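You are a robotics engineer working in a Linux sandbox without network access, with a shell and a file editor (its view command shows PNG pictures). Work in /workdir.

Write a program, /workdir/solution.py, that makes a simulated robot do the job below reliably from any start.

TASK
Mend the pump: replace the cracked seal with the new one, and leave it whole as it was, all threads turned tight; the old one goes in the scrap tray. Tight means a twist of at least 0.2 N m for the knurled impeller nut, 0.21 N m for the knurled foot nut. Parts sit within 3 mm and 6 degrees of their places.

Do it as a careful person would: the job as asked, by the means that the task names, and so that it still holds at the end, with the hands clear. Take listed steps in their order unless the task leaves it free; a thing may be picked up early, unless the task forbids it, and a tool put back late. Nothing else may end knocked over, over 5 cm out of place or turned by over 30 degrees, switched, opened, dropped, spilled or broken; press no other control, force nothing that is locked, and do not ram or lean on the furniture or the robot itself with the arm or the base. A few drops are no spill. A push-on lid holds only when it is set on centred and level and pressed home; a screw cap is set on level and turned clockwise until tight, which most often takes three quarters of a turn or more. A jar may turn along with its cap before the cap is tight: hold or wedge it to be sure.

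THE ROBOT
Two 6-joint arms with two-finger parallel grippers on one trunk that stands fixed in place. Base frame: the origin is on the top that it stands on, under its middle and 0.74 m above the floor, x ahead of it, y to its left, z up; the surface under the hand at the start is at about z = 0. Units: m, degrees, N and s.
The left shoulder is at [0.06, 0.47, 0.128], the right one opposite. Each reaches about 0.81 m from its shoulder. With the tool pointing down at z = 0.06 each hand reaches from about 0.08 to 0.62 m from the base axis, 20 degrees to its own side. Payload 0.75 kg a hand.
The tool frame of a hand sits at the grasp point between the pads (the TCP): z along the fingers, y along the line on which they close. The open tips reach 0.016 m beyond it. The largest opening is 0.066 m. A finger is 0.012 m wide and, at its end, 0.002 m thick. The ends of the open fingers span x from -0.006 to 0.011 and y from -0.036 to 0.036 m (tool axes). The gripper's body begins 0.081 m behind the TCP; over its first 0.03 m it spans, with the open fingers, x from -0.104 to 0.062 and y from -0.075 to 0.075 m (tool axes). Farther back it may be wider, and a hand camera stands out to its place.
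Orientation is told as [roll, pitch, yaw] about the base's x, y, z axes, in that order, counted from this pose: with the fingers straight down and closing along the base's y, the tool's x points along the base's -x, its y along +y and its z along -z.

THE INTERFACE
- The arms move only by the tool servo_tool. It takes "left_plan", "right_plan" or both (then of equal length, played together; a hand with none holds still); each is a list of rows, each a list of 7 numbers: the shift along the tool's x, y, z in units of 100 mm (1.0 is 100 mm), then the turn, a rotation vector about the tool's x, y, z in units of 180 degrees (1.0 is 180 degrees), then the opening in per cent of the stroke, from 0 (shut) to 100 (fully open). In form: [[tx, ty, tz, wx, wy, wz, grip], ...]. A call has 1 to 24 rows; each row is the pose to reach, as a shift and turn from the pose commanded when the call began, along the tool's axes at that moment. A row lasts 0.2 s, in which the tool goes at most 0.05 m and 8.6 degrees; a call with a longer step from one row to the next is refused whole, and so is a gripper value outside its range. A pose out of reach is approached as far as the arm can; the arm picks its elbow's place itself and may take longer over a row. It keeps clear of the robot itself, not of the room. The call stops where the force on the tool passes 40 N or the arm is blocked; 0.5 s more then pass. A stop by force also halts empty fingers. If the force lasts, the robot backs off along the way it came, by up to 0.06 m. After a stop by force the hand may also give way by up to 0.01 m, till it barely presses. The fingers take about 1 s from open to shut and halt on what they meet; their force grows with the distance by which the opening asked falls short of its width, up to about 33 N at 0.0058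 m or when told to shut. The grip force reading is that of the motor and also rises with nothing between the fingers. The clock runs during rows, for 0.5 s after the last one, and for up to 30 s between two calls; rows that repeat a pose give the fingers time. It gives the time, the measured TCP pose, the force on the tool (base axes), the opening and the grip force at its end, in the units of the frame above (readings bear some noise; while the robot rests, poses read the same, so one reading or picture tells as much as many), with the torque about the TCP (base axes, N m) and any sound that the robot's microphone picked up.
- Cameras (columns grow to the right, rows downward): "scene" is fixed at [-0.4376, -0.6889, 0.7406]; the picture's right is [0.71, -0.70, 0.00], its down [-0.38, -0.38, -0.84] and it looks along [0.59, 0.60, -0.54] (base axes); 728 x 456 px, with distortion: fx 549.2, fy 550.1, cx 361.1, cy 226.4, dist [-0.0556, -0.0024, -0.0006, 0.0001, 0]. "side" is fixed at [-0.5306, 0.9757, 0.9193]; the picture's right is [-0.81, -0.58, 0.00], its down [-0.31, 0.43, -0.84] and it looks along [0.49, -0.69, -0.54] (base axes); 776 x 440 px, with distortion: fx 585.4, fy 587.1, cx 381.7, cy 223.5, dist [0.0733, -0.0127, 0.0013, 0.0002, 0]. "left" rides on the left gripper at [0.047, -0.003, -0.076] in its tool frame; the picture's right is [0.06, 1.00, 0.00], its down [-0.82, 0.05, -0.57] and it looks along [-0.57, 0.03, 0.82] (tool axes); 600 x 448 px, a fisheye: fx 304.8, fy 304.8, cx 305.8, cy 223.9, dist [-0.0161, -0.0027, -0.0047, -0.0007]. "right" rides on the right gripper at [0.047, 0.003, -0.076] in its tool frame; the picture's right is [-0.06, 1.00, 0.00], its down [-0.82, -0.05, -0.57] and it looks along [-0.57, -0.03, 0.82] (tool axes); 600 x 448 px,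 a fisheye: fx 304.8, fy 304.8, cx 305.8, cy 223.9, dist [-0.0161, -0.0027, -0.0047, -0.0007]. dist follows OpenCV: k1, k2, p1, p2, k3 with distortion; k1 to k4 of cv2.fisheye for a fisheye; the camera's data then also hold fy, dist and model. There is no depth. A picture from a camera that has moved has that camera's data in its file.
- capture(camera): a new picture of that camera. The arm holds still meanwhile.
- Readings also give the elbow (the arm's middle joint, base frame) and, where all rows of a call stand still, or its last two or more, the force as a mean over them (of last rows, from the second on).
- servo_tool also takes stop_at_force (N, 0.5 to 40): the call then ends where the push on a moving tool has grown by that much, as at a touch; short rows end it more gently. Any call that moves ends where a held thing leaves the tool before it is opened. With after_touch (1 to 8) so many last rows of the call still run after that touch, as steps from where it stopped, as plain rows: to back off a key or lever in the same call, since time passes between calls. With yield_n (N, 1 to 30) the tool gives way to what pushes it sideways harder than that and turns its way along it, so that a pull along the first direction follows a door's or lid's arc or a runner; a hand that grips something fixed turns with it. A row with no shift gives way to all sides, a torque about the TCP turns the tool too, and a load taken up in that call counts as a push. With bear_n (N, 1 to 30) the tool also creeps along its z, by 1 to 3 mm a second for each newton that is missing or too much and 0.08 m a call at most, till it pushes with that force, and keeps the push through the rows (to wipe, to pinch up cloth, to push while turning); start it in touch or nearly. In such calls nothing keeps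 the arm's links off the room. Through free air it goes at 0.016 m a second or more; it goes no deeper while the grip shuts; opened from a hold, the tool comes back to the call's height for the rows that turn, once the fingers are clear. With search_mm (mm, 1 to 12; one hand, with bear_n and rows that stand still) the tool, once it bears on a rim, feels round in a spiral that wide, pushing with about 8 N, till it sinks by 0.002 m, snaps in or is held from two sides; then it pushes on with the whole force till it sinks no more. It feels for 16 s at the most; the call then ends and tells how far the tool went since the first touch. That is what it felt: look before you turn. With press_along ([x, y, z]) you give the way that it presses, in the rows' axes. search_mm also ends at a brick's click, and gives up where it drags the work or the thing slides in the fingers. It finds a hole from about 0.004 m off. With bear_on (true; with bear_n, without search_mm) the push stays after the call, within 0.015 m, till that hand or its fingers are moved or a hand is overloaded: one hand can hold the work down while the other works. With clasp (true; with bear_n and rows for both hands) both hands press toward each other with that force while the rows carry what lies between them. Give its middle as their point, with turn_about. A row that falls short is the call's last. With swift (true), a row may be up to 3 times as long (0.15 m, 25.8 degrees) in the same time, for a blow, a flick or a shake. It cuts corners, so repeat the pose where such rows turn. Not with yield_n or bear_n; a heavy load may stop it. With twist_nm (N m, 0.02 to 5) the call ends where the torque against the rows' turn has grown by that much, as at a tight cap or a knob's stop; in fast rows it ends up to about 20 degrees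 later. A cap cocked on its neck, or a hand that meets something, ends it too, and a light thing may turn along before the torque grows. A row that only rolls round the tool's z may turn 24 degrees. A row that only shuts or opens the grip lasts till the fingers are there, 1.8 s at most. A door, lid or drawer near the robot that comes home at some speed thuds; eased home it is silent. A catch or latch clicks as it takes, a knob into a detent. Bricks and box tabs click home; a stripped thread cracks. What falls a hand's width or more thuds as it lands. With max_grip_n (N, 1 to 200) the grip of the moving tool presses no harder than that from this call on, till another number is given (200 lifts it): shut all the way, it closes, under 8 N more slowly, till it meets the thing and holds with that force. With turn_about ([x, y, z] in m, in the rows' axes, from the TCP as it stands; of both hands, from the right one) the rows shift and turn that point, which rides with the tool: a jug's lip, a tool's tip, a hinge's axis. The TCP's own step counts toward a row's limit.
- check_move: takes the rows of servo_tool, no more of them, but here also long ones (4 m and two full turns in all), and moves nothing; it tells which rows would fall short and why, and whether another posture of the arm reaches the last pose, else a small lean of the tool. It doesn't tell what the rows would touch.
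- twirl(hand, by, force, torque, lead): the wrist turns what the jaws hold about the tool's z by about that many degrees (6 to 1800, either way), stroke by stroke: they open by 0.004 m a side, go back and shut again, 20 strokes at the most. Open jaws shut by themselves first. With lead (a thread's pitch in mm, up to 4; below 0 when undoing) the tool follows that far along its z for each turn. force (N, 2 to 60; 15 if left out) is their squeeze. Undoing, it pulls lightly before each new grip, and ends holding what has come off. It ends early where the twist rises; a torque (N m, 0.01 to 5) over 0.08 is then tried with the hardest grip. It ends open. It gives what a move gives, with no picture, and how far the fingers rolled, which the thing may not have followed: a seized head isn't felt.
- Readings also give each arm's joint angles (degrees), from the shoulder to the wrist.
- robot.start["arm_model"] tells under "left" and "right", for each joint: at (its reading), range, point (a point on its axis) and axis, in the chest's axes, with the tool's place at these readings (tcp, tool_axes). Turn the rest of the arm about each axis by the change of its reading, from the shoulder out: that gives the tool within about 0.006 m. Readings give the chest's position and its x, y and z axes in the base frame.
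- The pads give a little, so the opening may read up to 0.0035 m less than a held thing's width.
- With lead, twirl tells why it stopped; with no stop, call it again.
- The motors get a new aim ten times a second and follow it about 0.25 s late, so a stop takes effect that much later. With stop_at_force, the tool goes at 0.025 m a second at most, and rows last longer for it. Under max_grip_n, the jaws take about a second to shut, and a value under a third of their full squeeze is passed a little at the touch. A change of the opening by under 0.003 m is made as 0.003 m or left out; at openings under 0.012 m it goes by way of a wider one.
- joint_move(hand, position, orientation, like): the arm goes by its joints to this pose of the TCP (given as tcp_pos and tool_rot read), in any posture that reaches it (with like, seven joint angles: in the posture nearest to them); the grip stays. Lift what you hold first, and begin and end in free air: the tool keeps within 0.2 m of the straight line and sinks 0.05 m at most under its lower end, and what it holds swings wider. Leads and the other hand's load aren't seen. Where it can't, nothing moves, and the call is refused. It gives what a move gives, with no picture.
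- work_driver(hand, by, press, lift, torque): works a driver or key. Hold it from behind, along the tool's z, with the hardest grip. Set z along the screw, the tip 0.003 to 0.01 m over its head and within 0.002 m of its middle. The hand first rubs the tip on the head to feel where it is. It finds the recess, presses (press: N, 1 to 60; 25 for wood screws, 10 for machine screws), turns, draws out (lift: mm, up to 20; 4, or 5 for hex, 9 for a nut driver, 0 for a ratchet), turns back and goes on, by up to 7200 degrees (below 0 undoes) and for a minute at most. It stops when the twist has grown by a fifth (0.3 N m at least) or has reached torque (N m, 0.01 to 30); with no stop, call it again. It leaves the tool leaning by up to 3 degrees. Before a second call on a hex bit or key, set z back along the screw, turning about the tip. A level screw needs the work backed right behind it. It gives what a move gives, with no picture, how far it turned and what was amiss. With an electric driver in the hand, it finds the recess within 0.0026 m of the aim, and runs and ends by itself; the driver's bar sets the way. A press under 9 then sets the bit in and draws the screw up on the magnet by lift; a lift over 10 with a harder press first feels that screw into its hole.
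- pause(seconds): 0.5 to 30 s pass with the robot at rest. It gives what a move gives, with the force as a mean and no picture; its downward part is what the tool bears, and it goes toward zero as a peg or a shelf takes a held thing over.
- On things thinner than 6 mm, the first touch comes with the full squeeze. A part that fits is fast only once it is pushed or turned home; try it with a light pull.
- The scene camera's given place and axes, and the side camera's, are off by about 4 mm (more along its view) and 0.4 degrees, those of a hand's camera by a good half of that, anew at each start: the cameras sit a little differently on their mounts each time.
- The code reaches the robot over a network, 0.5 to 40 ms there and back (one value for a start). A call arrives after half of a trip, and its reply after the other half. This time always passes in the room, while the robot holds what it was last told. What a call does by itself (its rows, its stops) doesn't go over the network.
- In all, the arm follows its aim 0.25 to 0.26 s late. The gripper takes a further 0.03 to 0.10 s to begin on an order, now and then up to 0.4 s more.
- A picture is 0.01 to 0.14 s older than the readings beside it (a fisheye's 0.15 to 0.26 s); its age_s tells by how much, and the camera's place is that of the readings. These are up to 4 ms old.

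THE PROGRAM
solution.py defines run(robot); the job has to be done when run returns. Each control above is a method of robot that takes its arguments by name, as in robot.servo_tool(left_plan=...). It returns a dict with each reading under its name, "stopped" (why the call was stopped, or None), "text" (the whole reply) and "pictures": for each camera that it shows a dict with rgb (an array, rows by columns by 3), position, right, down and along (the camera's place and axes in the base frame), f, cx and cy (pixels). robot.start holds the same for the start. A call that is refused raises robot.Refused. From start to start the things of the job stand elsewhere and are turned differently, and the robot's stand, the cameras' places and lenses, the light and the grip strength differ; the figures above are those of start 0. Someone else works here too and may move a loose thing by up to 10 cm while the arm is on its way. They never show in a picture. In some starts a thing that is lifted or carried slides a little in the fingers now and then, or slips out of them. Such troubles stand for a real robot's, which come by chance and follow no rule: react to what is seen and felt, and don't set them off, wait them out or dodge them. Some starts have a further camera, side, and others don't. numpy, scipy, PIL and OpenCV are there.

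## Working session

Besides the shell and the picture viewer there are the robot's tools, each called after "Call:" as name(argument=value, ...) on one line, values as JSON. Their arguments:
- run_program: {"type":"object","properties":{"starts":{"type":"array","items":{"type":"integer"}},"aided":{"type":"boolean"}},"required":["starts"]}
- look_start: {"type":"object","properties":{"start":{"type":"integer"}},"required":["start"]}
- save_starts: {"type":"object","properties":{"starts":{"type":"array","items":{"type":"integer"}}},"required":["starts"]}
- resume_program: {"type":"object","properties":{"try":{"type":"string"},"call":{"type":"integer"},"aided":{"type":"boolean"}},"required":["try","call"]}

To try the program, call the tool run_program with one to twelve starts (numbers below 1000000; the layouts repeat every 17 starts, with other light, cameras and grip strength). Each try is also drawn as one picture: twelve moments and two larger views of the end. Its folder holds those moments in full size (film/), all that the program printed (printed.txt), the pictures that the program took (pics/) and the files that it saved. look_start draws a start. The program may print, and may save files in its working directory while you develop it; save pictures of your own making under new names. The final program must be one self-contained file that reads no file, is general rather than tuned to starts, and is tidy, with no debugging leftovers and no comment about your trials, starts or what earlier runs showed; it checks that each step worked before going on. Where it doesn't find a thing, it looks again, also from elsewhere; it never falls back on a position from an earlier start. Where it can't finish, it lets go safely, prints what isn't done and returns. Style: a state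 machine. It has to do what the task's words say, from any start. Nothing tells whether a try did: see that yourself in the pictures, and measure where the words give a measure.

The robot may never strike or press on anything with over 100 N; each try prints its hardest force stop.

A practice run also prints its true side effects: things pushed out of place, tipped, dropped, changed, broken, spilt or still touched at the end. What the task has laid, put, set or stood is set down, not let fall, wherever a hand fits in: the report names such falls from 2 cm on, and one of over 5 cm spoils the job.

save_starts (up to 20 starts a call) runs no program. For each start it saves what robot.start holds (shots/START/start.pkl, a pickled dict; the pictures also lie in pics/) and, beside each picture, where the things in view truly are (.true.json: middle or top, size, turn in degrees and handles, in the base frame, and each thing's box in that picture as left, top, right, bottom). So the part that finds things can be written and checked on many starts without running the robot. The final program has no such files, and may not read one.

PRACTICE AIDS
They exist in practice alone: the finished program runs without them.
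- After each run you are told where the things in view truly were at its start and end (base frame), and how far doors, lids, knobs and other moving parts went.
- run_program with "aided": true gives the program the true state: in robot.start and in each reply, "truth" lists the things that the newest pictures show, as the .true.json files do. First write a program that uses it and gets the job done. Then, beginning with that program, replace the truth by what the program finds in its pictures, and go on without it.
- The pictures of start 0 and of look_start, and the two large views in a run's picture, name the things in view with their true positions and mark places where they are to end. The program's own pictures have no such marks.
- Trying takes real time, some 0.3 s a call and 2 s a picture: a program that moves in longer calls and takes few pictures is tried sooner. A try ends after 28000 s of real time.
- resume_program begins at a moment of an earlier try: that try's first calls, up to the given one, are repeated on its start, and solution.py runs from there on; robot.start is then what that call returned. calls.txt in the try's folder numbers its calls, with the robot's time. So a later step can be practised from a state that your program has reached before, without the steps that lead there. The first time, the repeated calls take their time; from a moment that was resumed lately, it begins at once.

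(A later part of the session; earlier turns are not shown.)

```bash
cd /workdir && cat src/30_arm.py src/40_bench.py
```

```text
# ---------------------------------------------------------------- the arms

STROKE = 0.066
JOINTS = [0, 1, 3, 4, 5, 6]
FRICTION_BAND = np.array([0.17, 0.55, 0.48, 0.22, 0.22, 0.2]) * DEG
FREE_FORCE = 6.5  # the most that the joints' friction shows as a force when the tool sinks freely
LINK, REACH, WRIST = 0.303, 0.594, (0, 0, -0.2)
FINGER_BALLS = np.array([(1, 2, 14.5, 3), (6, 2, 14.5, 3), (-1, 3, 7, 4), (6, 3, 7, 4), (-4, 5, -2, 6), (6, 5, -2, 6),
                         (-6, 9, -15, 9), (6, 9, -15, 9), (-10, 14, -32, 13), (10, 14, -32, 13),
                         (-14, 18, -52, 16), (14, 18, -52, 16)]) * MM
PALM_BALLS = np.array([*[(x, y, -85, 20) for x in (-19, 15) for y in (-60, -30, 0, 30, 60)], (47, 0, -82, 19),
                       (-91, 0, -115, 29), (-55, 0, -115, 29), *[(0, 0, z, 38) for z in (-120, -160, -200)]]) * MM


def finger_edges(opening):
    """The straight edges of both fingers' outlines, in the tool frame."""
    near, far, back, inner = (8.43, 0.48, 17.49), (-1.52, 0.07, 16.51), (14.57, 15.82, -15), (-22.04, 5.76, -40)
    return Shape(pitch=1.8, lines=[[(x, side * (y + opening / MM / 2), z) for x, y, z in edge]
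                                   for edge in ((near, far), (near, back), (far, inner)) for side in (1, -1)])


FINGER_BLOCKS = ([(9.5, -1, 19), (-2.5, -1, 18), (16, 17, -15), (-22, 5, -40), (-32, 7, -66), (-30, 30, -66)],
                 [(15, 10, -15), (17, 24, -22), (22, 30, -38), (20, 45, -60), (-10, 60, -76), (-30, 8, -66)])


class Arm:
    """One arm: its true pose, learnt from what its camera sees, and moves that allow for its joints' friction.

    The unknowns are six joint offsets, the camera's seat on the hand and the stand's place in the room.
    """

    def __init__(self, robot, side):
        self.robot, self.side = robot, side
        model, chest = robot.start["arm_model"][side], np.array(robot.start["chest position"])
        self.zero = np.array(model["at"])[JOINTS] * DEG
        self.limits = np.array(model["range"])[JOINTS] * DEG
        self.pivots = np.array(model["point"])[JOINTS] + chest
        self.axes = np.array(model["axis"])[JOINTS]
        self.axes /= np.linalg.norm(self.axes, axis=1, keepdims=True)
        self.shoulder = self.pivots[1]
        self.home = pose(Rotation.from_matrix(np.transpose(model["tool_axes"])).as_matrix(), model["tcp"] + chest)
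        self.errors = np.zeros(16)
        self.doubt = np.diag(np.r_[np.array([1, 1, 1, 3, 3, 3]) * DEG, [1.5 * MM] * 3, [0.25 * DEG] * 3,
                                   15 * MM, 15 * MM, 1.5 * MM, 5 * DEG] ** 2)
        self._note(robot.start)
        self.seat = inverse(self.forward(self.angles)[0]) @ View(robot.start["pictures"][side]).pose
        self.aim, self.lag, self.heading = self.angles.copy(), np.zeros(6), np.zeros(6)
        self.learnt_at = self.angles.copy()
        self.grip, self.roll_sign = 100.0, np.sign(self.axes[5] @ self.home[:3, 2])

    def forward(self, angles):
        """Tool pose, joint axes and pivots at these joint angles."""
        frame, axes, pivots = np.eye(4), [], []
        for axis, pivot, angle in zip(self.axes, self.pivots, angles - self.zero):
            axes.append(frame[:3, :3] @ axis)
            pivots.append(carry(frame, pivot))
            turn = rotation(axis * angle)
            frame = frame @ pose(turn, pivot - turn @ pivot)
        return frame @ self.home, np.array(axes), np.array(pivots)

    def solve(self, goal, angles):
        """Joint angles that reach the goal, or None."""
        for _ in range(40):
            tool, axes, pivots = self.forward(angles)
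            miss = difference(goal, tool)
            if np.abs(miss).max() < 1e-6:
                return angles
            rate = np.c_[np.cross(axes, tool[:3, 3] - pivots), axes].T
            step = np.linalg.solve(rate.T @ rate + 1e-7 * np.eye(6), rate.T @ miss)
            angles = angles + step * min(1.0, 0.4 / np.abs(step).max())
        return None

    def _note(self, reply):
        def read(name):
            return np.array(reply[f"{self.side}_{name}"], float)

        self.stopped, self.force, self.torque = reply.get("stopped"), read("contact_force"), read("torque")
        self.opening = float(read("grip_width"))
        turn = Rotation.from_euler("xyz", read("tool_rot"), degrees=True).as_matrix() @ DOWN
        coarse = read("joint angles")[JOINTS] * DEG
        fine = self.solve(pose(turn, read("tcp_pos")), coarse)
        self.angles = coarse if fine is None else fine

    def _stand(self, errors):
        return upright(errors[12:15], errors[15])

    def _tool(self, errors):
        return self._stand(errors) @ self.forward(self.angles + errors[:6])[0]

    def _camera(self, errors):
        return self._tool(errors) @ self.seat @ from_twist(errors[6:12])

    @property
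    def tool(self):
        return self._tool(self.errors)

    def _posture(self, goal):
        goal = inverse(self._stand(self.errors)) @ goal
        away = goal[:2, 3] - self.pivots[0, :2]
        waist = np.arctan2(away[1], away[0]) * self.axes[0, 2]
        seed = np.array([waist, 0, 90 * DEG, 0, 90 * DEG, 0])
        seed[5] = wrap(yaw_of(self.forward(seed)[0]) - yaw_of(goal)) * -np.sign(self.axes[5, 2])
        angles = self.solve(goal, seed)
        return None if angles is None else wrap(angles) - self.errors[:6]

    def angles_for(self, goal):
        """Joint readings at which the tool is truly at the goal, or None if it is out of reach."""
        angles = self._posture(goal)
        if angles is None or np.any(np.abs(angles - self.limits.mean(1)) > np.ptp(self.limits, axis=1) / 2 - 3 * DEG):
            return None
        return angles

    @property
    def rolled(self):
        """The wrist's roll, counted the way that tightens a nut."""
        return self.angles[5] * self.roll_sign

    def bearing(self, place):
        return np.arctan2(*(place[:2] - self.shoulder[:2])[::-1])

    def span(self, place):
        return np.linalg.norm(place[..., :2] - self.shoulder[:2], axis=-1)

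    def reaches(self, tools):
        """Whether the arm is long enough for these tool poses, and they are not too near its own foot."""
        wrist = tools[..., :3, 3] + tools[..., :3, :3] @ WRIST
        return (np.linalg.norm(wrist - self.shoulder, axis=-1) < REACH) & (self.span(wrist) > 0.15)

    def nearest(self, tool):
        """The tool pose, drawn in if the arm is too short for it and leant if a joint would pass its end."""
        wrist = carry(tool, WRIST) - self.shoulder
        limit = np.sqrt(max((REACH - MM) ** 2 - wrist[2] ** 2, 0.01))
        tool = shift(*wrist[:2] * min(limit / np.linalg.norm(wrist[:2]) - 1, 0)) @ tool
        angles = self._posture(tool)
        if angles is None:
            return tool
        angles = np.clip(angles, self.limits[:, 0] + 4 * DEG, self.limits[:, 1] - 4 * DEG)
        return self._stand(self.errors) @ self.forward(angles + self.errors[:6])[0]

    def balls(self, tools, opening):
        """Balls that fill the fingers, the palm and the links at each of these tool poses."""
        finger = FINGER_BALLS + (0, opening / 2, 0, 0)
        hand = np.vstack([finger, finger * (1, -1, 1, 1), PALM_BALLS])
        centres = hand[:, :3] @ tools[:, :3, :3].transpose(0, 2, 1) + tools[:, None, :3, 3]
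        wrist = centres[:, -1]
        length = np.linalg.norm(wrist - self.shoulder, axis=1, keepdims=True)
        along = (wrist - self.shoulder) / length
        upward = (0, 0, 1) - along * along[:, 2:]
        upward *= np.sqrt(np.maximum(LINK ** 2 - length ** 2 / 4, 0)) / np.linalg.norm(upward, axis=1, keepdims=True)
        elbow = (wrist + self.shoulder) / 2 + upward
        links = [elbow + part * (end - elbow) for end, parts in ((wrist, (0, 0.2, 0.4, 0.6, 0.8)),
                                                                 (self.shoulder, (0.2, 0.4))) for part in parts]
        radii = np.r_[hand[:, 3], np.full(len(links), 0.042)]
        return np.dstack([np.hstack([centres, np.stack(links, 1)]), np.tile(radii, (len(tools), 1))])

    def turns(self, first, last, count):
        """The tool's orientations on the way between two sets of joint angles."""
        return np.array([self.forward(first + part * (last - first))[0][:3, :3] for part in np.linspace(0, 1, count)])

    # -- moving

    def _send(self, rows, aim, **options):
        self._note(self.robot.servo_tool(**{f"{self.side}_plan": [[*map(float, row)] for row in rows]}, **options))
        self.aim = aim
        if self.stopped:
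            self.aim, self.heading = self.angles.copy(), np.zeros(6)
            if "twist_nm" not in options or "torque" not in self.stopped:
                raise Trouble(self.stopped)

    def _play(self, angles, rest=0, then=(), **options):
        """Take the aim to these joint angles along a straight line; then pass through some grips there."""
        first, last = self.forward(self.aim)[0], self.forward(angles)[0]
        turns = self.turns(self.aim, angles, 9)
        turn = sum(np.linalg.norm(rotation_vector(a.T @ b)) for a, b in zip(turns, turns[1:]))
        count = int(max(np.linalg.norm(last[:3, 3] - first[:3, 3]) / 0.04, turn / (7.5 * DEG))) + 1
        path = [*map(pose, self.turns(self.aim, angles, count + 1), np.linspace(first[:3, 3], last[:3, 3], count + 1))]
        steps = [(step, self.grip) for step in path[1:] + [last] * rest] + [(last, grip) for grip in then]
        self.grip = steps[-1][1]
        for begin in range(0, len(steps), 24):
            chunk = steps[begin:begin + 24]
            self._send([[*to_twist(inverse(first) @ step) / np.repeat([0.1, np.pi], 3), grip] for step, grip in chunk],
                       angles, **options)
            first = chunk[-1][0]

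    def _drive(self, target, free=True, **options):
        """Move to these joint angles, each joint aimed past its own by its lag and its friction band."""
        before, need = self.angles, target - self.angles
        way = np.sign(need) * (np.abs(need) > 0.04 * DEG)
        slack = FRICTION_BAND * np.where((way == self.heading) | (np.abs(need) > DEG), 1, 0.6)
        self._play(np.where(way == 0, self.aim, target + self.lag + way * slack), **options)
        went = np.sign(self.angles - before) * (np.abs(self.angles - before) > 0.12 * DEG)
        if free:
            self.lag = self.lag + 0.7 * way * np.clip(way * (target - self.angles), 0, FRICTION_BAND)
        else:
            went *= (went == way) * (abs(self.force[2]) < FREE_FORCE)
        self.heading = np.where(went == 0, self.heading, went)
        self.lag = np.where(went == 0, self.lag, self.aim - self.angles - went * FRICTION_BAND)

    def move(self, goal, **options):
        target = self.angles_for(goal)
        if target is None:
            raise Trouble(f"the {self.side} arm does not reach {np.round(goal[:3, 3], 3)}")
        self._drive(target, **options)

    def settle(self, goal, across=0.6 * MM, along=1.5 * MM, turn=0.8 * DEG, tries=5):
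        """Move until the tool is within these bounds of the goal; the light wrist joints do the last bit."""
        for attempt in range(tries):
            miss, patience = difference(goal, self.tool), 1 if attempt < 2 else 1.7
            near = abs(miss[2]) < patience * along and np.linalg.norm(miss[3:]) < patience * turn
            if near and np.hypot(*miss[:2]) < across:
                return
            if near and np.hypot(*miss[:2]) < 3 * MM:
                tool, axes, pivots = self.forward(self.angles)
                rate = np.c_[np.cross(axes, tool[:3, 3] - pivots), axes].T[[0, 1, 5], 3:]
                self._drive(self.angles + np.r_[0, 0, 0, np.linalg.solve(rate, miss[[0, 1, 5]])], rest=1)
            else:
                self.move(goal, rest=1)

    def push(self, goal):
        """Move toward a goal that something may keep the tool from; how far above it the tool stays."""
        self.move(goal, free=False, rest=1)
        return self.tool[2, 3] - goal[2, 3]

    def lower(self, goal, step=2.2 * MM):
        """Sink in small steps to the goal, or till the tool bears on something; whether it does."""
        for height in np.arange(self.tool[2, 3] - goal[2, 3] - step, -step / 2, -step):
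            before = self.tool[2, 3]
            short = self.push(shift(z=height) @ goal)
            held_up = before - self.tool[2, 3] < step / 2
            if self.force[2] > 2.5 * FREE_FORCE or held_up and (self.force[2] > 1.45 * FREE_FORCE or short > 5 * MM):
                return True
        return False

    def roll(self, angle, lead=0.0, **options):
        """Roll about the fingers' axis, following a thread of this lead."""
        sink = lead * angle / (2 * np.pi)
        count = int(abs(angle) / (23 * DEG)) + 1
        rows = [[0, 0, 10 * sink * part, 0, 0, angle * part / np.pi, self.grip]
                for part in np.arange(1, count + 1) / count]
        rolled = self.aim + np.r_[np.zeros(5), angle * self.roll_sign]
        aim = self.solve(self.forward(rolled)[0] @ shift(z=sink), rolled)
        self._send(rows, rolled if aim is None else aim, **options)

    def set_opening(self, opening):
        """Stop pushing on anything, then open or shut the fingers."""
        self.heading = np.zeros(6)
        self._play(self.angles + self.lag, then=[np.clip(100 * opening / STROKE, 0, 100)] * 2)

    def wait(self, seconds=0.5):
        self._note(self.robot.pause(seconds=seconds))

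    # -- seeing

    def look(self):
        """A picture from the hand at rest, with the camera's true pose and the fingers masked."""
        self.wait()
        view = View(self.robot.capture(camera=self.side)["pictures"][self.side])
        fine = self.solve(view.pose @ inverse(self.seat), self.angles)
        self.angles = self.angles if fine is None else fine
        view.pose, view.hand, view.opening = self._camera(self.errors), self.tool, self.opening
        for block in FINGER_BLOCKS:
            corners = np.array(block) * MM + (0, self.opening / 2, 0)
            points = np.vstack([corners + part * (np.roll(corners, skip, 0) - corners)
                                for part in (0, 0.25, 0.5, 0.75) for skip in (1, 2, 3)])
            for side in (1, -1):
                hull = cv2.convexHull(np.int32(view.project(carry(self.tool, points * (1, side, 1)))))
                cv2.fillPoly(view.clear, [hull], 0)
        view.clear = cv2.erode(view.clear, np.ones((5, 5), np.uint8))
        return view

    def _learn(self, view, relative, noise, things, least, **options):
        """Kalman update from things whose pose in the camera is the function relative of the unknowns."""
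        now = relative(self.errors)
        _, rate = slope(lambda step: to_twist(inverse(now) @ relative(self.errors + step)), len(self.errors))
        expected = rate @ self.doubt @ rate.T + noise
        fit = view.fit(things, view.pose @ now, expected, **options)
        if fit.support < least or fit.count < 25:
            return False
        gain = self.doubt @ rate.T @ np.linalg.inv(expected)
< truncated lines 282-447 >
... up, across and down to the goal, no higher than is needed."""
        start = arm.tool
        if arm.angles_for(goal) is None:
            raise Trouble(f"the {arm.side} arm does not reach {np.round(goal[:3, 3], 3)}")

        def least(first, last):
            """The least free space on the straight way between two tool poses."""
            ends = [arm.angles if tool is start else arm.angles_for(tool) for tool in (first, last)]
            if ends[0] is None or ends[1] is None:
                return -1.0
            count = int(np.linalg.norm((last - first)[:3, 3]) / 0.015 + abs(ends[1] - ends[0]).max() / (12 * DEG)) + 2
            tools = map(pose, arm.turns(*ends + arm.errors[:6], count), np.linspace(first[:3, 3], last[:3, 3], count))
            return self.clearance(arm, np.array([*tools]), arm.opening, load).min()

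        def raised(tool, height, at_foot):
            """The tool pose lifted to this height, and how much less room it has on the way than at the foot."""
            if height < tool[2, 3] + 0.005:
                return tool, 0.0
            top = arm.nearest(shift(z=height - tool[2, 3]) @ tool)
            return top, max(at_foot - 3 * MM - least(tool, top), 0)

        at_start, at_goal = (min(least(tool, tool), MARGIN) for tool in (start, goal))
        if np.linalg.norm((goal - start)[:2, 3]) < 0.015 and least(start, goal) > min(at_start, at_goal) - MM:
            return [goal]
        best, way = -np.inf, None
        for height in np.arange(0.09, 0.36, 0.02):
            (first, lack), (last, more) = raised(start, height, at_start), raised(goal, height, at_goal)
            free = min(least(first, last), MARGIN - lack, MARGIN - more)
            if free > best + MM:
                best, way = free, [first] * (first is not start) + [last] * (last is not goal) + [goal]
            if free >= MARGIN - MM:
                break
        if best < 4 * MM:
            raise Trouble(f"the {arm.side} arm has no free way to {np.round(goal[:3, 3], 3)}")
        return way

    def vantage(self, arm, target, distance, rolled=0.0, load=None):
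        """A free tool pose that points at the target, as nearly from above as the arm can; or None."""
        for lean, farther in product(np.array([0, 15, 30, -15, 45]) * DEG, (0, 0.04, 0.08)):
            tool = (pointing_down(target, arm.bearing(target), -lean) @ upright((0, 0, -distance - farther), rolled)
                    @ shift(x=0.2 * distance))
            if (arm.reaches(tool) and self.clearance(arm, tool[None], STROKE, load)[0] > MARGIN + 5 * MM
                    and arm.angles_for(tool) is not None):
                return tool
        return None

    def best_grasp(self, arm, part, place):
        """The best tool pose for taking a part that lies at this place, and its merit; or None."""
        yaws, pitches = np.transpose([*product((90, -90) if part.eared else range(0, 360, 10), range(-180, 180, 10))]) * DEG
        tools = np.array([grasp(part, place, yaw, pitch) for yaw, pitch in zip(yaws, pitches)])
        above, cant = shift(z=0.05) @ tools, np.abs(tools[:, 2, 1])
        rolled = np.abs(wrap(arm.bearing(place[:3, 3]) - np.array([*map(yaw_of, tools)])))
        merit = -0.018 * np.abs(pitches) - 0.002 * (pitches != 0) - 0.001 * rolled - 0.03 * cant
        if part.hand_yaw is not None:
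            merit -= 0.003 * np.minimum(np.abs(wrap(yaws - part.hand_yaw)), 1)
        for tool in (tool for by, tool in part.tried if by is arm):
            merit -= 0.004 + 0.012 * np.exp(-((tools - tool) ** 2).sum((1, 2)) / 0.5)
        chosen = np.flatnonzero((tools[:, 2, 2] < -0.6) & (cant < 0.45) & (rolled < 165 * DEG)
                                & arm.reaches(tools) & arm.reaches(above))
        if not len(chosen):
            return None
        opening = part.width + FINGER_ROOM
        free = np.minimum(*[self.clearance(arm, at[chosen], opening, but=part) for at in (tools, above)])
        merit = merit[chosen] + np.minimum(free, 0.006) + np.minimum(free, 0.014)
        rim = carry(inverse(self.pump) @ place, part.shape.cloud)
        for index in np.argsort(-merit):
            tool = tools[chosen[index]]
            eye = (inverse(self.pump) @ shift(z=0.03) @ tool @ arm.seat)[:3, 3]
            if free[index] > MM and BODY.hides(eye, rim).mean() < 0.3 and arm.angles_for(tool) is not None:
                return tool, merit[index]
        return None

    def _placings(self, arm, part, hold, cell, least):
        """The poses, at one place, in which this arm can set a part down with that much free space round it."""
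        turns = np.array([0, 30, -30, 60, -60, 90, -90, 120, -120, 150, -150]) * DEG
        places = np.array([upright(cell, arm.bearing(cell) + turn) for turn in turns]) @ stance(part, hold)
        tools = places @ inverse(hold)
        free = np.minimum(*[self.clearance(arm, shift(z=height) @ tools, part.width + FINGER_ROOM, but=part)
                            for height in (0.015, 0.1)])
        return (place for place in places[arm.reaches(shift(z=0.06) @ tools) & (free > least)]
                if arm.angles_for(place @ inverse(hold)) is not None)

    def _can_right(self, arm, part, place):
        """Whether the arm can take a part from here so as to turn it a quarter nearer to its foot."""
        found = self.best_grasp(arm, part, place)
        return found and tilt_of(part.at_rest(stance(part, inverse(found[0]) @ place))) < tilt_of(place) - 60 * DEG

    def berth(self, part, arms, hold=None, taken=(), margins=(0.03, 0.014)):
        """A pose on the bench, near the pump, at which the first arm can set a part down and all can take it up."""
        level = inverse(grasp(part, np.eye(4), 90 * DEG))
        hold = level if hold is None else hold
        on_foot = tilt_of(part.at_rest(stance(part, hold))) < DEG
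        arms, every = (arms, 2) if on_foot else (arms[:1], 6)
        cells = at_height(PLAN[::every, ::every].reshape(-1, 2), 0.0)
        spans = np.array([arm.span(cells) for arm in arms])
        cost = (np.linalg.norm(cells - self.pump[:3, 3], axis=1) + 3 * np.maximum(spans.max(0) - 0.48, 0)
                + 2 * np.maximum(0.12 - cells[:, 0], 0) + 1.5 * np.maximum(0.26 - spans.min(0), 0))
        for _, tool in part.tried:
            cost += np.linalg.norm(cells[:, :2] - tool[:2, 3], axis=1) < part.radius + 0.03
        solids = [*self.solids(part), *taken]
        gaps = room(as_balls(cells + (0, 0, 0.003), part.shape.bounds[1][0]), solids, 0.05)
        usable = ((cells[:, 0] > part.radius - 0.055 + 0.12 * (not on_foot)) & (np.abs(cells[:, 1]) < 0.55 - part.radius)
                  & (spans.min(0) > 0.17) & (spans.max(0) < 0.56))
        for_fingers = 0.012 * (part.radius < 0.03)
        choices = sorted((cost[index] - 7 * least, least, index) for least in margins
                         for index in np.flatnonzero(usable & (gaps > least + for_fingers)))
        for _, least, index in choices:
            if all(next(self._placings(arm, part, level, cells[index], least), None) is not None for arm in arms[1:]):
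                for place in self._placings(arms[0], part, hold, cells[index], least):
                    if (room(as_balls(carry(place, part.shape.cloud)), solids).min() > least
                            and (on_foot or self._can_right(arms[0], part, part.at_rest(place)))):
                        return place
        raise Trouble(f"there is no room on the bench for the {part.name}")

    def berth_leaving_room(self, part, arms, hold):
        """A berth that leaves room for the larger parts still to come off, and for the change of seals."""
        kept = [(ELBOW_ROOM, place) for place in (self.new_seal.pose, self.handover) if part.shape is not SEAL]
        larger = [other for other in sorted(self.mounted(), key=lambda other: -other.radius)
                  if other.radius > max(part.radius, 0.03) and self.old_seal.spot is Spot.PUMP]
        for margins in ((0.03, 0.014), (0.014,)):
            taken = list(kept)
            with suppress(Trouble):
                for other in larger:
                    taken.append((other.shape, self.berth(other, [self.fitter(other)], None, taken, margins)))
                return self.berth(part, arms, hold, taken, margins)
        return self.berth(part, arms, hold, margins=(0.014, 0.008))

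    def tray_berth(self, arm, hold):
        """A pose on the tray's floor at which this arm can set the held seal down, or None."""
        for x, y in sorted(product((0, 0.02, -0.02, 0.04, -0.04), (0, 0.015, -0.015)), key=np.linalg.norm):
            for place in self._placings(arm, self.old_seal, hold, carry(self.tray, (x, y, TRAY_FLOOR)), 0.016):
                return place
        return None

    def seating(self, arm, part, hold):
        """The pose on the pump to which this arm can bring the held part, turned as it was if it can; or None."""
        seat = self.pump @ part.seat
        ahead = arm.bearing(seat[:3, 3]) - yaw_of(seat @ inverse(hold))
        if np.pi - tilt_of(hold) > (6 if part.tight else 15) * DEG or abs(arm.opening - part.width) > 3.5 * MM:
            return None
        if part.tight and np.hypot(*hold[:2, 3]) > 3 * MM:
            return None
        if part.tight:
            turns = [ahead + STROKE_TURN / 2]
        elif part.eared:
            turns = [0, np.pi]
        else:
            turns = [0] * int(abs(wrap(ahead)) < 120 * DEG) + [ahead + turn * DEG for turn in (0, 45, -45, 90, -90, 135, -135)]
        for turn in turns:
            place = seat @ upright((0, 0, 0), turn)
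            tools = np.array([shift(z=height) @ place @ inverse(hold) for height in (0, part.entry + 0.016)])
            if (arm.reaches(tools).all() and all(arm.angles_for(tool) is not None for tool in tools)
                    and self.clearance(arm, shift(z=0.008) @ tools, part.width + FINGER_ROOM, but=part).min() > 0):
                return place
        return None

    # -- finding things

    def _fit_near(self, view, part, near, doubt, askew=0.5):
        """Fit a part that lies within about doubt of the pose near, and may tilt by askew degrees."""
        frame = shift(*part.middle(near))
        scale = view.focal[0] / np.linalg.norm(frame[:3, 3] - view.pose[:3, 3])
        headed = part.eared or np.sin(tilt_of(near)) > 0.5
        turns = np.arange(-4, 5) * min(doubt / 0.12, 20 * DEG) if headed else [0]
        return view.fit([(part.shape, near)], frame, spread([doubt / MM / 2] * 2 + [3], [askew, askew, 20 * headed]),
                        self.hiders(part), [np.r_[np.zeros(5), turn] for turn in turns], int(doubt * scale) + 2)

    def sight(self, view, part, near, doubt, askew=0.5):
        """The pose of a part that lies within about doubt of the pose near, or None."""
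        fit = self._fit_near(view, part, near, doubt, askew)
        if fit.support < part.plain or fit.weakest < part.plain - 0.2 or abs(fit.twist[2]) > 0.009:
            return self.sight(view, part, near, doubt, 7) if askew < 7 else None
        if fit.count < 0.3 * len(part.shape.points):
            return None
        place = fit.motion @ near
        if abs(tilt_of(part.at_rest(place)) - tilt_of(place)) < 8 * DEG:
            place = part.at_rest(place)
        end, look = end_face(view, part, place)
        if part is self.old_seal and look > 0:
            return None
        return part.flipped(place) if 180 in part.rests and end != look else place

    def gone(self, view, part):
        """Whether a view shows well the place where a part was left, and the part is not there."""
        if np.linalg.norm(part.pose[:3, 3] - view.pose[:3, 3]) > 0.24:
            return False
        fit = self._fit_near(view, part, part.pose, 0.01)
        return fit.count > 0.4 * len(part.shape.points) and fit.support < 0.6 * part.plain

    def note_found(self, part, place):
        on_pin = np.abs(carry(inverse(self.pump @ part.seat), place[:3, 3])) < (0.004, 0.004, 0.012)
        part.spot = Spot.PUMP if on_pin.all() and tilt_of(place) < 10 * DEG else Spot.BENCH
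        part.pose, part.home, part.hand_yaw = place, False, None

    def perches(self, part):
        """Points on the bench, on top of what stands on it and on the part's own pin, where the part may lie."""
        cells = PLAN[::5, ::5][GROUND[::5, ::5]]
        columns = np.stack([at_height(cells, height) for height in np.arange(MM, 0.16, 2 * MM)], 1)
        free = room(as_balls(columns.reshape(-1, 3)), self.solids(part), MM).reshape(columns.shape[:2]) > 0
        tops = free & ~np.pad(free, ((0, 0), (1, 0)))[:, :-1]
        return np.vstack([columns[tops] - (0, 0, MM), carry(self.pump @ part.seat, (0, 0, part.tight and THREAD_START))])

    def shown(self, view, part, perches):
        middles = perches + (0, 0, part.height / 2)
        return view.shows(middles, self.hiders(part)) & (np.linalg.norm(middles - view.pose[:3, 3], axis=1) < 0.3)

    def find(self, view, part, perches, rests):
        """The poses, likeliest first, at which the part seems to lie near one of these points at one of these tilts."""
        busy = view.sample(cv2.GaussianBlur(view.busy, (0, 0), 12), view.project(perches + (0, 0, part.height / 2)))
        hiders, guesses = self.hiders(part), []
        for perch, rest in product(perches[(busy > 0.03) & self.shown(view, part, perches)], rests):
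            turns = range(-84, 90, 12) if part.eared else range(0, 360, 18) if rest % 180 else [0]
            places = [part.lying(perch, rotation((0, 0, yaw_of(part.pose) + turn * DEG)) @ rotation((0, rest * DEG, 0)))
                      for turn in turns]
            (score, motion), place = max(((view.agreement((part.shape, place), hiders, 0.015), place) for place in places),
                                         key=lambda trial: trial[0][0])
            guesses.append((score, motion @ place))
        passed = [tool[:3, 3] for _, tool in part.tried]
        for score, guess in sorted(guesses, key=lambda guess: -guess[0])[:20]:
            if score < 0.3 or sum(np.linalg.norm(part.middle(guess) - point) < 0.03 for point in passed) > 2:
                continue
            place = self.sight(view, part, guess, 0.006)
            if place is not None and self._plausible(view, part, place):
                passed += [part.middle(place)] * 3
                yield place

    def _plausible(self, view, part, place):
        """Whether the part would have room at this pose, and the picture has its colour there."""
        inside = 0.25 * part.middle(place) + 0.75 * carry(place, part.shape.cloud)
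        shown = inside[view.shows(inside, self.hiders(part))]
        if not len(shown) or np.mean(room(as_balls(inside), self.solids(part)) < -0.5 * MM) > 0.15:
            return False
        hue, saturation, _ = cv2.cvtColor(np.float32([[view.colour_at(shown) / 255]]), cv2.COLOR_RGB2HSV)[0, 0]
        return any(saturation < 0.3 if its is None else saturation > 0.22 and abs(hue - its) < 15 for its in part.hues)
```

```bash
cd /workdir && cat src/50_job.py
```

```text
# ---------------------------------------------------------------- the job

LEAD_OF_THREAD = 1.25 * MM
LOOK_HEIGHT = 0.048  # a hand stops this far over the bench, above the tallest part, to look
GUARD = 28           # the push at which a descent into the parts' level is stopped


class State(Enum):
    SURVEY = auto()
    CHOOSE = auto()
    SEARCH = auto()
    UNSCREW = auto()
    LIFT_OFF = auto()
    FETCH = auto()
    DELIVER = auto()
    PARK = auto()
    SCRAP = auto()
    FIT = auto()
    SCREW_DOWN = auto()
    TIGHTEN = auto()
    CHECK = auto()
    RECOVER = auto()
    GIVE_UP = auto()
    WITHDRAW = auto()
    DONE = auto()


PATIENCE = {State.SURVEY: 4, State.UNSCREW: 5, State.SEARCH: 8, State.FETCH: 20, State.CHOOSE: 99, State.DELIVER: 99}


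class Job:
    """The state machine. Each state is the method of its name, and gives the next state."""

    def __init__(self, robot):
        self.robot = robot
        self.arms = [Arm(robot, side) for side in ("left", "right")]
        self.rests = {arm: arm.nearest(pointing_down((0.3, arm.shoulder[1], max(arm.tool[2, 3], 0.32)), 0))
                      for arm in self.arms}
        self.bench = Bench(self.arms)
        self.arm, self.part, self.hold = self.arms[0], None, None
        self.state, self.visits = State.SURVEY, Counter()

    def step(self):
        state = self.state
        self.visits[state, self.part] += 1
        try:
            if self.visits[state, self.part] > PATIENCE.get(state, 12):
                self.state = State.GIVE_UP
            else:
                self.state = getattr(self, state.name.lower())()
        except (Trouble, self.robot.Refused) as trouble:
            print(f"{state.name.lower()}: {trouble}")
            self.state = {State.GIVE_UP: State.WITHDRAW, State.WITHDRAW: State.DONE}.get(state, State.RECOVER)

    # -- small steps

    @property
    def holding(self):
        return self.part is not None and self.part.spot is Spot.HAND

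    def load(self):
        """The held part as a solid, if there is one."""
        return [(self.part.shape, self.arm.tool @ self.hold)] if self.holding else []

    def use(self, arm):
        if arm is not self.arm:
            self.travel(self.rests[self.arm])
            self.arm = arm

    def travel(self, goal):
        load = carry(self.hold, self.part.shape.cloud) if self.holding else None
        for waypoint in self.bench.route(self.arm, goal, load):
            self.arm.move(waypoint)
            if self.holding:
                self.feel_grip()

    def rise(self, height):
        if self.arm.tool[2, 3] < 0.3:
            self.arm.push(self.arm.nearest(shift(z=height) @ self.arm.tool))

    def look(self):
        view = self.arm.look()
        if self.holding:
            self.part.pose = self.arm.tool @ self.hold
        return view

    def look_at(self, target, distance, rolls=(0, 60, -60, 120, -120)):
        """A picture of the target from the first of these wrist rolls that is free, or None."""
        load = carry(self.hold, self.part.shape.cloud) if self.holding else None
        for rolled in rolls:
            tool = self.bench.vantage(self.arm, target, distance, rolled * DEG, load)
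            if tool is not None:
                self.travel(tool)
                return self.look()
        return None

    def take_bearings(self, view, but=None):
        """Correct the arm's pose from the pump in this view."""
        hiding = self.load() + ([but.solid] if but else [])
        if not any(self.arm.learn_place(view, self.bench.landmarks(but), hiding + ROBOT, wide) for wide in (False, True)):
            raise Trouble("the pump does not look as it should")

    def feel_grip(self):
        if self.arm.opening < self.part.width / 3:
            raise Trouble(f"the {self.part.name} has left the fingers")

    def see_grip(self, view):
        """Find how the part lies in the fingers, where it may have slid."""
        tool = self.arm.tool
        held, pinch = [(self.part.shape, tool @ self.hold)], tool @ shift(z=PINCH_DEPTH)
        turn = 1.5 * self.part.eared
        fit = view.fit(held, pinch, spread([1.2, 0.7, 1.2], [0.7, 1.5, turn]), search=8)
        slides = [np.array([0, 0, depth * MM, 0, tilt * DEG, 0]) for depth in (0, 4, 8) for tilt in (0, 8, -8, 16, -16)]
        slid = view.fit(held, pinch, spread([4, 0.8, 5], [1, 10, 2 * turn]), guesses=slides, search=22)
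        if slid.support > fit.support + 0.12:
            fit = slid
        if fit.support > self.part.plain - 0.15:
            self.part.pose = fit.motion @ tool @ self.hold
            self.hold = inverse(tool) @ self.part.pose

    def take(self, tool, **bounds):
        """Shut the fingers on the part with the tool at this pose."""
        self.arm.settle(tool, **bounds)
        self.hold = inverse(self.arm.tool) @ self.part.pose
        self.hold[1, 3] = 0
        self.arm.set_opening(0)
        if abs(self.arm.opening - self.part.width) > 3.5 * MM:
            raise Trouble(f"the fingers do not close on the {self.part.name}")

    def let_go(self):
        self.arm.set_opening(self.part.width + FINGER_ROOM)

    def reach_over(self, rolled):
        """Bring the open hand over a part on the pump; the tool's pose for taking it."""
        part = self.part
        self.use(self.bench.fitter(part))
        self.let_go()
        yaw = wrap(self.arm.bearing(part.pose[:3, 3]) - rolled - yaw_of(part.pose))
        part.hand_yaw = np.sign(yaw) * 90 * DEG if part.eared else yaw
        tool = grasp(part, part.pose, part.hand_yaw)
        self.travel(shift(z=max(0.025, 0.172 - tool[2, 3])) @ tool)
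        self.take_bearings(self.arm.look())
        return tool

    def grip_nut(self, rolled, off_centre=0.0):
        """Take a fresh grip on the nut, with the wrist rolled back to this angle."""
        arm, place = self.arm, self.part.pose[:3, 3]
        if arm.grip == 0:
            self.let_go()
        if abs(rolled - arm.rolled) > 5 * DEG:
            arm.roll(rolled - arm.rolled)
        self.take(grasp(self.part, upright(place), yaw_of(arm.tool)) @ shift(x=-off_centre), across=1.2 * MM,
                  along=1.5 * MM, turn=2 * DEG, tries=4)

    def turn_nut(self, angle, **options):
        """Turn the held nut along its thread; how far it went."""
        before = self.arm.rolled
        self.arm.roll(angle, LEAD_OF_THREAD, **options)
        turned = self.arm.rolled - before
        self.part.pose = shift(z=-LEAD_OF_THREAD * turned / (2 * np.pi)) @ self.part.pose
        self.part.pose[2, 3] = max(self.part.pose[2, 3], self.part.seat[2, 3])
        self.feel_grip()
        return turned

    def nut_is_free(self):
        """Pull lightly: a nut that is off its thread comes along."""
        return self.arm.push(shift(z=0.006) @ self.arm.tool) > -0.003

    def twist(self):
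        self.arm.wait()
        return self.arm.torque[2]

    def peer(self, target, distance, attempt):
        """A picture of a place, with the nearer hand if both are free and from a side that varies; or None."""
        with suppress(Trouble):
            if not self.holding:
                self.use(min(self.arms, key=lambda arm: arm.span(target) - 0.12 * (arm is self.arm)))
                self.arm.set_opening(STROKE)
            return self.look_at(target, distance, np.roll([0, 90, -90, 150, -45, 45], -attempt))
        return None

    def locate(self, part, looks):
        """Look for a lost part, outward from where it last was, till two views agree on it; whether they do."""
        bench = self.bench
        perches = bench.perches(part)
        chance = np.exp(-np.linalg.norm(perches[:, :2] - part.pose[:2, 3], axis=1) / 0.1)
        nearness = np.exp(-cdist(perches, perches, "sqeuclidean") / 0.04 ** 2)
        for attempt in range(looks):
            best = np.argmax(nearness @ chance / np.sqrt(nearness.sum(1)))
            chance *= 1 - 0.5 * nearness[best]
            view = self.peer(perches[best], 0.15, attempt)
            if view is None:
                continue
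            chance[bench.shown(view, part, perches)] *= 0.15
            for place in islice(bench.find(view, part, perches, part.rests), 2):
                closer = self.peer(part.middle(place), 0.08, attempt + 1)
                seen = None if closer is None else bench.sight(closer, part, place, 0.012)
                if seen is not None:
                    bench.note_found(part, seen)
                    return True
        return False

    def watch(self, view):
        """See that the parts that were laid down near the hand are still there."""
        for part in self.bench.parts:
            if part.spot is Spot.BENCH and part is not self.part and self.bench.gone(view, part):
                part.spot = Spot.UNKNOWN
                self.locate(part, 5)
                raise Trouble(f"the {part.name} is not where it was")

    def set_down(self, place):
        """Stand the held part on something, by touch, and see that it stays there."""
        arm, part = self.arm, self.part
        part.tried.append((arm, place @ inverse(self.hold)))
        self.travel(shift(z=LOOK_HEIGHT) @ place @ inverse(self.hold))
        view = self.look()
        self.see_grip(view)
        self.watch(view)
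        tool = place @ inverse(self.hold)
        arm.move(shift(z=0.009) @ tool, stop_at_force=GUARD)
        arm.settle(shift(z=0.007) @ tool, across=2 * MM, along=3 * MM, tries=2)
        if not arm.lower(shift(z=-0.016) @ tool) or arm.tool[2, 3] > tool[2, 3] + 0.009:
            raise Trouble(f"the {part.name} does not come to rest where it should")
        self.let_go()
        part.pose, part.spot, part.tried = part.at_rest(arm.tool @ self.hold), Spot.BENCH, []
        self.rise(0.045)
        seen = self.bench.sight(self.look(), part, part.pose, 0.012)
        if seen is None:
            part.spot = Spot.UNKNOWN
        else:
            part.pose, part.hand_yaw = seen, yaw_of(inverse(seen) @ arm.tool)

    def overview(self):
        """Learn how the camera sits on the hand; views of the bench from high up, the last from the rest."""
        arm, views = self.arm, []
        place = np.array([0.22, 0.4 * arm.shoulder[1], self.rests[arm][2, 3]])
        arm.move(arm.nearest(pointing_down(place, arm.bearing(place))))
        for opening in (STROKE / 2, STROKE):
            arm.set_opening(opening)
            arm.learn_seat()
        views.append(arm.look())
        arm.move(self.rests[arm])
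        return [*views, arm.look()]

    def calibrate(self):
        """Learn the arm's true pose from views of the pump; those views."""
        arm, views = self.arm, []
        for rolled, distance, x, y in ((0, 0.14, 0, 0), (-80, 0.11, 0.04, 0.05), (-150, 0.09, 0.03, -0.05),
                                       (0, 0.08, 0, 0.07), (80, 0.11, -0.03, -0.05), (150, 0.09, 0, 0.03)):
            view = self.look_at(carry(self.bench.pump, (x, y, 0.15)), distance, [rolled])
            if view and arm.learn_place(view, self.bench.landmarks(), ROBOT, wide=len(views) < 3):
                views.append(view)
        if len(views) < 3:
            raise Trouble(f"the {arm.side} hand does not get a good view of the pump")
        return views

    def refind(self, place, marks, shape, at, target):
        """The pose of the tray or the leaflet, from a close look where it was last seen."""
        view = self.look_at(carry(place, target), 0.16)
        if view is None:
            return place
        found, score = match([view], marks, around(place[:3, 3], 0.14))
        if score < 0.25:
            return None
        turns = [np.r_[np.zeros(5), turn * DEG] for turn in range(-14, 15, 2)]
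        fits = [(view.fit([(shape, near @ at)], near, spread([10, 10, 1.5], [0.3, 0.3, 8]),
                          self.bench.landmarks() + self.load(), turns, 20), near) for near in (place, found)]
        fit, near = max(fits, key=lambda pair: pair[0].support)
        found = fit.motion @ near if fit.support > 0.55 else found
        return upright((*found[:2, 3], 0), yaw_of(found))

    def refind_tray(self):
        found = self.refind(self.bench.tray, TRAY_MARKS, TRAY, np.eye(4), (0, 0, 0.03))
        if found is None:
            self.bench.tray = match(self.room_views(), TRAY_MARKS, GROUND)[0]
            raise Trouble("the scrap tray is not where it was")
        self.bench.tray = found

    def room_views(self):
        return [View(self.robot.capture(camera=name)["pictures"][name])
                for name in self.robot.start["pictures"] if name not in ("left", "right")]

    # -- the states

    def survey(self):
        """Find the pump, the tray and the leaflet, and calibrate both arms on the pump."""
        bench, views = self.bench, self.room_views()
        for self.arm in self.arms:
            self.arm.move(self.rests[self.arm])
        for self.arm in self.arms:
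            views += self.overview()
        pump, score = match(views, PUMP_MARKS, GROUND)
        if score < 0.5:
            raise Trouble("the pump is not in sight")
        bench.place_pump(pump)
        bench.tray = match(views, TRAY_MARKS, GROUND)[0]
        bench.leaflet = match(views, LEAFLET_MARKS, GROUND)[0]
        near, far = sorted(self.arms, key=lambda arm: arm.span(pump[:3, 3]))
        self.arm, close_views = near, []
        for arm in (near, far):
            self.use(arm)
            close_views += self.calibrate()
            if arm is near:
                motion = arm.shed_stand()
                bench.place_pump(motion @ bench.pump)
                for view in close_views:
                    view.pose, view.hand = motion @ view.pose, motion @ view.hand
            if arm is min(self.arms, key=lambda arm: arm.span(bench.leaflet[:3, 3])):
                bench.leaflet = self.refind(bench.leaflet, LEAFLET_MARKS, LEAFLET_BOARD, LEAFLET_LEAN, (0, -0.1, 0.1))
            if arm is min(self.arms, key=lambda arm: arm.span(bench.tray[:3, 3])):
                self.refind_tray()
        seal = bench.new_seal
        seal.pose, perches = bench.pump, bench.perches(seal)
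        for place in chain(*(bench.find(view, seal, perches[perches[:, 2] < 0.01], [0]) for view in close_views)):
            if tilt_of(place) < DEG:
                seal.pose, seal.spot = place, Spot.BENCH
                break
        return State.CHOOSE

    def choose(self):
        """Pick the part to deal with next: any that is lost or astray, then down the stack and up again."""
        bench = self.bench
        for self.part in bench.parts:
            if self.part.spot is Spot.UNKNOWN:
                return State.SEARCH
        if bench.handover is None:
            bench.handover = bench.berth(bench.old_seal, self.arms)
        for self.part in bench.parts:
            if bench.astray(self.part):
                return State.FETCH
        if bench.old_seal.spot is Spot.PUMP:
            self.part = bench.mounted()[-1]
            return State.UNSCREW if self.part.tight else State.LIFT_OFF
        self.part = bench.due if bench.scrapped else bench.old_seal
        if self.part is None:
            return State.WITHDRAW
        if self.part.spot is Spot.BENCH:
            return State.FETCH
        return State.SCREW_DOWN if self.part.tight else State.LIFT_OFF

    def search(self):
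        if self.locate(self.part, 30):
            return State.CHOOSE
        print(f"search: the {self.part.name} is nowhere to be seen")
        return State.GIVE_UP

    def unscrew(self):
        """Turn a nut off its thread, stroke by stroke."""
        part = self.part
        self.reach_over(STROKE_TURN / 2)
        part.home = False
        for _ in range(16):
            self.grip_nut(STROKE_TURN / 2)
            broken = 0.0
            if part.pose[2, 3] < part.seat[2, 3] + 0.5 * MM:
                broken = self.turn_nut(-35 * DEG)
                if self.twist() < -0.2:
                    continue
            self.turn_nut(-STROKE_TURN - broken)
            if part.pose[2, 3] > part.seat[2, 3] + THREAD_START - 1.2 * MM and self.nut_is_free():
                part.spot = Spot.HAND
                self.rise(0.012)
                self.feel_grip()
                return State.DELIVER
            part.pose[2, 3] = min(part.pose[2, 3], part.seat[2, 3] + THREAD_START)
        raise Trouble(f"the {part.name} does not come off")

    def lift_off(self):
        """Draw a part straight up off its pin."""
        part = self.part
        self.take(self.reach_over(0.0))
        part.spot, part.home = Spot.HAND, False
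        self.arm.push(shift(z=part.entry + 0.01) @ self.bench.pump @ part.seat @ inverse(self.hold))
        self.feel_grip()
        return State.DELIVER

    def fetch(self):
        """Take a part up from the bench, with the arm that will need it if that one has a good grasp."""
        bench, part = self.bench, self.part
        needy = bench.deliverer(part)
        grasps = {arm: found for arm in self.arms if (found := bench.best_grasp(arm, part, part.pose))}
        if not grasps:
            part.spot, part.tried = Spot.UNKNOWN, part.tried + [(None, part.pose)]
            raise Trouble(f"no hand gets at the {part.name}")
        self.use(max(grasps, key=lambda arm: grasps[arm][1] + 0.012 * (arm is needy)))
        tool, planned_for = grasps[self.arm][0], part.pose
        part.tried.append((self.arm, tool))
        self.let_go()
        self.travel(shift(z=LOOK_HEIGHT) @ tool)
        for doubt, height in ((0.022, 0.022), (0.005, 0.003)):
            view = self.look()
            seen = bench.sight(view, part, part.pose, doubt)
            if seen is None:
                part.spot = Spot.UNKNOWN
                raise Trouble(f"the {part.name} is not where it was")
            tool, part.pose = seen @ inverse(part.pose) @ tool, seen
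            change = difference(seen, planned_for)
            if np.linalg.norm(change[:2]) > 0.01 or np.linalg.norm(change[3:]) > 20 * DEG:
                part.tried.pop()
                return State.FETCH
            self.watch(view)
            self.arm.move(shift(z=height) @ tool, stop_at_force=GUARD)
        self.take(tool)
        part.spot, part.tried = Spot.HAND, []
        self.rise(0.025)
        self.feel_grip()
        return State.DELIVER

    def deliver(self):
        """Decide where the held part goes; one that this hand cannot bring there is put down for a fresh grasp."""
        bench, part = self.bench, self.part
        if part is bench.old_seal:
            return State.PARK if bench.tray_berth(self.arm, self.hold) is None else State.SCRAP
        if part is not bench.due or bench.seating(self.arm, part, self.hold) is None:
            return State.PARK
        return State.FIT

    def park(self):
        bench, part = self.bench, self.part
        needy = bench.deliverer(part)
        self.set_down(bench.berth_leaving_room(part, [self.arm] + [needy] * (needy is not self.arm), self.hold))
        return State.CHOOSE

    def scrap(self):
        self.refind_tray()
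        place = self.bench.tray_berth(self.arm, self.hold)
        if place is None:
            return State.PARK
        self.set_down(place)
        self.refind_tray()
        return State.CHOOSE

    def fit(self):
        """Line the held part up over its pin by sight, and lower it by touch."""
        arm, part = self.arm, self.part
        seat = self.bench.seating(arm, part, self.hold)

        def above(height):
            return shift(z=height) @ seat @ inverse(self.hold)

        self.travel(above(part.entry + 0.016))
        for gap in (0.008, 0.003):
            view = self.look()
            self.see_grip(view)
            if self.bench.seating(arm, part, self.hold) is None:
                raise Trouble(f"the {part.name} has slid in the fingers")
            self.take_bearings(view)
            arm.settle(above(part.entry + gap), across=0.3 * MM if gap < 0.005 else MM, along=1.8 * MM)
        if part.tight:
            arm.lower(above(0.0))
        else:
            if arm.lower(above(part.entry - 0.008)) or arm.lower(above(0.008), step=7 * MM):
                raise Trouble(f"the {part.name} misses its pin")
            arm.lower(above(-0.01))
        place = arm.tool @ self.hold
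        if place[2, 3] - seat[2, 3] > (THREAD_START if part.tight else 0) + 0.0035:
            raise Trouble(f"the {part.name} does not go down")
        part.pose, part.spot = seat, Spot.PUMP
        if part.tight:
            part.pose = shift(z=THREAD_START) @ seat
            return State.SCREW_DOWN
        return State.CHECK

    def screw_down(self):
        """Start a nut on its thread under a light push, and run it down till it bears."""
        arm, part = self.arm, self.part
        if arm.grip > 0:
            self.reach_over(-STROKE_TURN / 2)
            self.grip_nut(-STROKE_TURN / 2)
            arm.lower(shift(z=-0.007) @ arm.tool)
        turned = self.turn_nut(STROKE_TURN, twist_nm=0.15)
        if not arm.stopped and self.nut_is_free():
            part.spot = Spot.HAND
            raise Trouble(f"the {part.name} does not catch its thread")
        while not arm.stopped:
            if turned > 9 * 2 * np.pi:
                raise Trouble(f"the {part.name} does not come to bear")
            self.grip_nut(-STROKE_TURN / 2)
            turned += self.turn_nut(STROKE_TURN, twist_nm=0.15)
        return State.TIGHTEN

    def tighten(self):
        """Turn the nut on in small steps till the twist is well over what it needs."""
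        arm, part = self.arm, self.part
        self.let_go()
        arm.roll(-40 * DEG - arm.rolled)
        arm.roll(8 * DEG, 0)
        friction, peak = self.twist(), 0.0
        for reserve in (1.35, 1.3, 1.2, 1.1):
            self.grip_nut(-32 * DEG, off_centre=2 * MM)
            for _ in range(10):
                self.turn_nut(3 * DEG)
                peak = max(peak, arm.torque[2] - friction)
                if peak > 1.55 * part.tight:
                    break
            if peak > reserve * part.tight:
                print(f"{part.name}: tightened to {peak:.2f} N m")
                return State.CHECK
        raise Trouble(f"the {part.name} takes only {peak:.2f} N m")

    def check(self):
        """Let go, and see that the part sits in its place."""
        part = self.part
        self.let_go()
        self.rise(max(0.03, 0.18 - self.arm.tool[2, 3]))
        view = self.arm.look()
        self.take_bearings(view, but=part)
        fit = view.fit([part.solid], part.pose, spread([1, 1, 3], [2, 2, 2 * part.eared]), self.bench.landmarks(part),
                       [np.array([0, 0, height * MM, 0, 0, 0]) for height in (0, 4, 8)], 5)
        part.pose = fit.motion @ part.pose
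        seat = self.bench.pump @ part.seat
        if fit.support < part.plain - 0.2 or np.linalg.norm(part.pose[:3, 3] - seat[:3, 3]) > 0.003:
            raise Trouble(f"the {part.name} does not sit in its place")
        part.pose, part.home = upright((*part.pose[:2, 3], seat[2, 3]), yaw_of(part.pose)), True
        return State.CHOOSE

    def recover(self):
        """Get the hand free, with the part if it still has it."""
        arm, part = self.arm, self.part
        arm.wait()
        if self.bench.new_seal.pose is None:
            arm.move(arm.nearest(shift(z=self.rests[arm][2, 3] - arm.tool[2, 3]) @ arm.tool))
            arm.move(self.rests[arm])
            return State.SURVEY
        if self.holding and arm.opening > part.width / 3:
            place, seat = arm.tool @ self.hold, self.bench.pump @ part.seat
            on_pin = np.linalg.norm(place[:2, 3] - seat[:2, 3]) < 0.02
            self.rise(max((seat[2, 3] + part.entry + 0.012 - place[2, 3]) * on_pin, 0.012))
            return State.DELIVER
        if part is not None and arm.grip == 0:
            if arm.opening < part.width - 3.5 * MM:
                part.pose, part.spot = arm.tool @ self.hold, Spot.UNKNOWN
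            self.let_go()
        self.rise(0.03)
        return State.CHOOSE

    def give_up(self):
        if self.holding:
            self.recover()
        if self.holding:
            self.park()
        return State.WITHDRAW

    def withdraw(self):
        if self.arm.grip == 0 and not self.holding:
            self.let_go()
        if self.bench.pump is not None:
            self.travel(self.rests[self.arm])
        return State.DONE

    def undone(self):
        bench = self.bench
        return ["the cracked seal is not in the scrap tray"] * (not bench.scrapped) + [
            f"the {part.name} is not {'tight' if part.tight else 'seated'} in its place"
            for part in bench.stack if part.spot is not Spot.PUMP or not part.home]


def run(robot):
    job = Job(robot)
    while job.state is not State.DONE:
        job.step()
    print("Not done: " + "; ".join(job.undone()) if job.undone() else "The pump is mended.")
```

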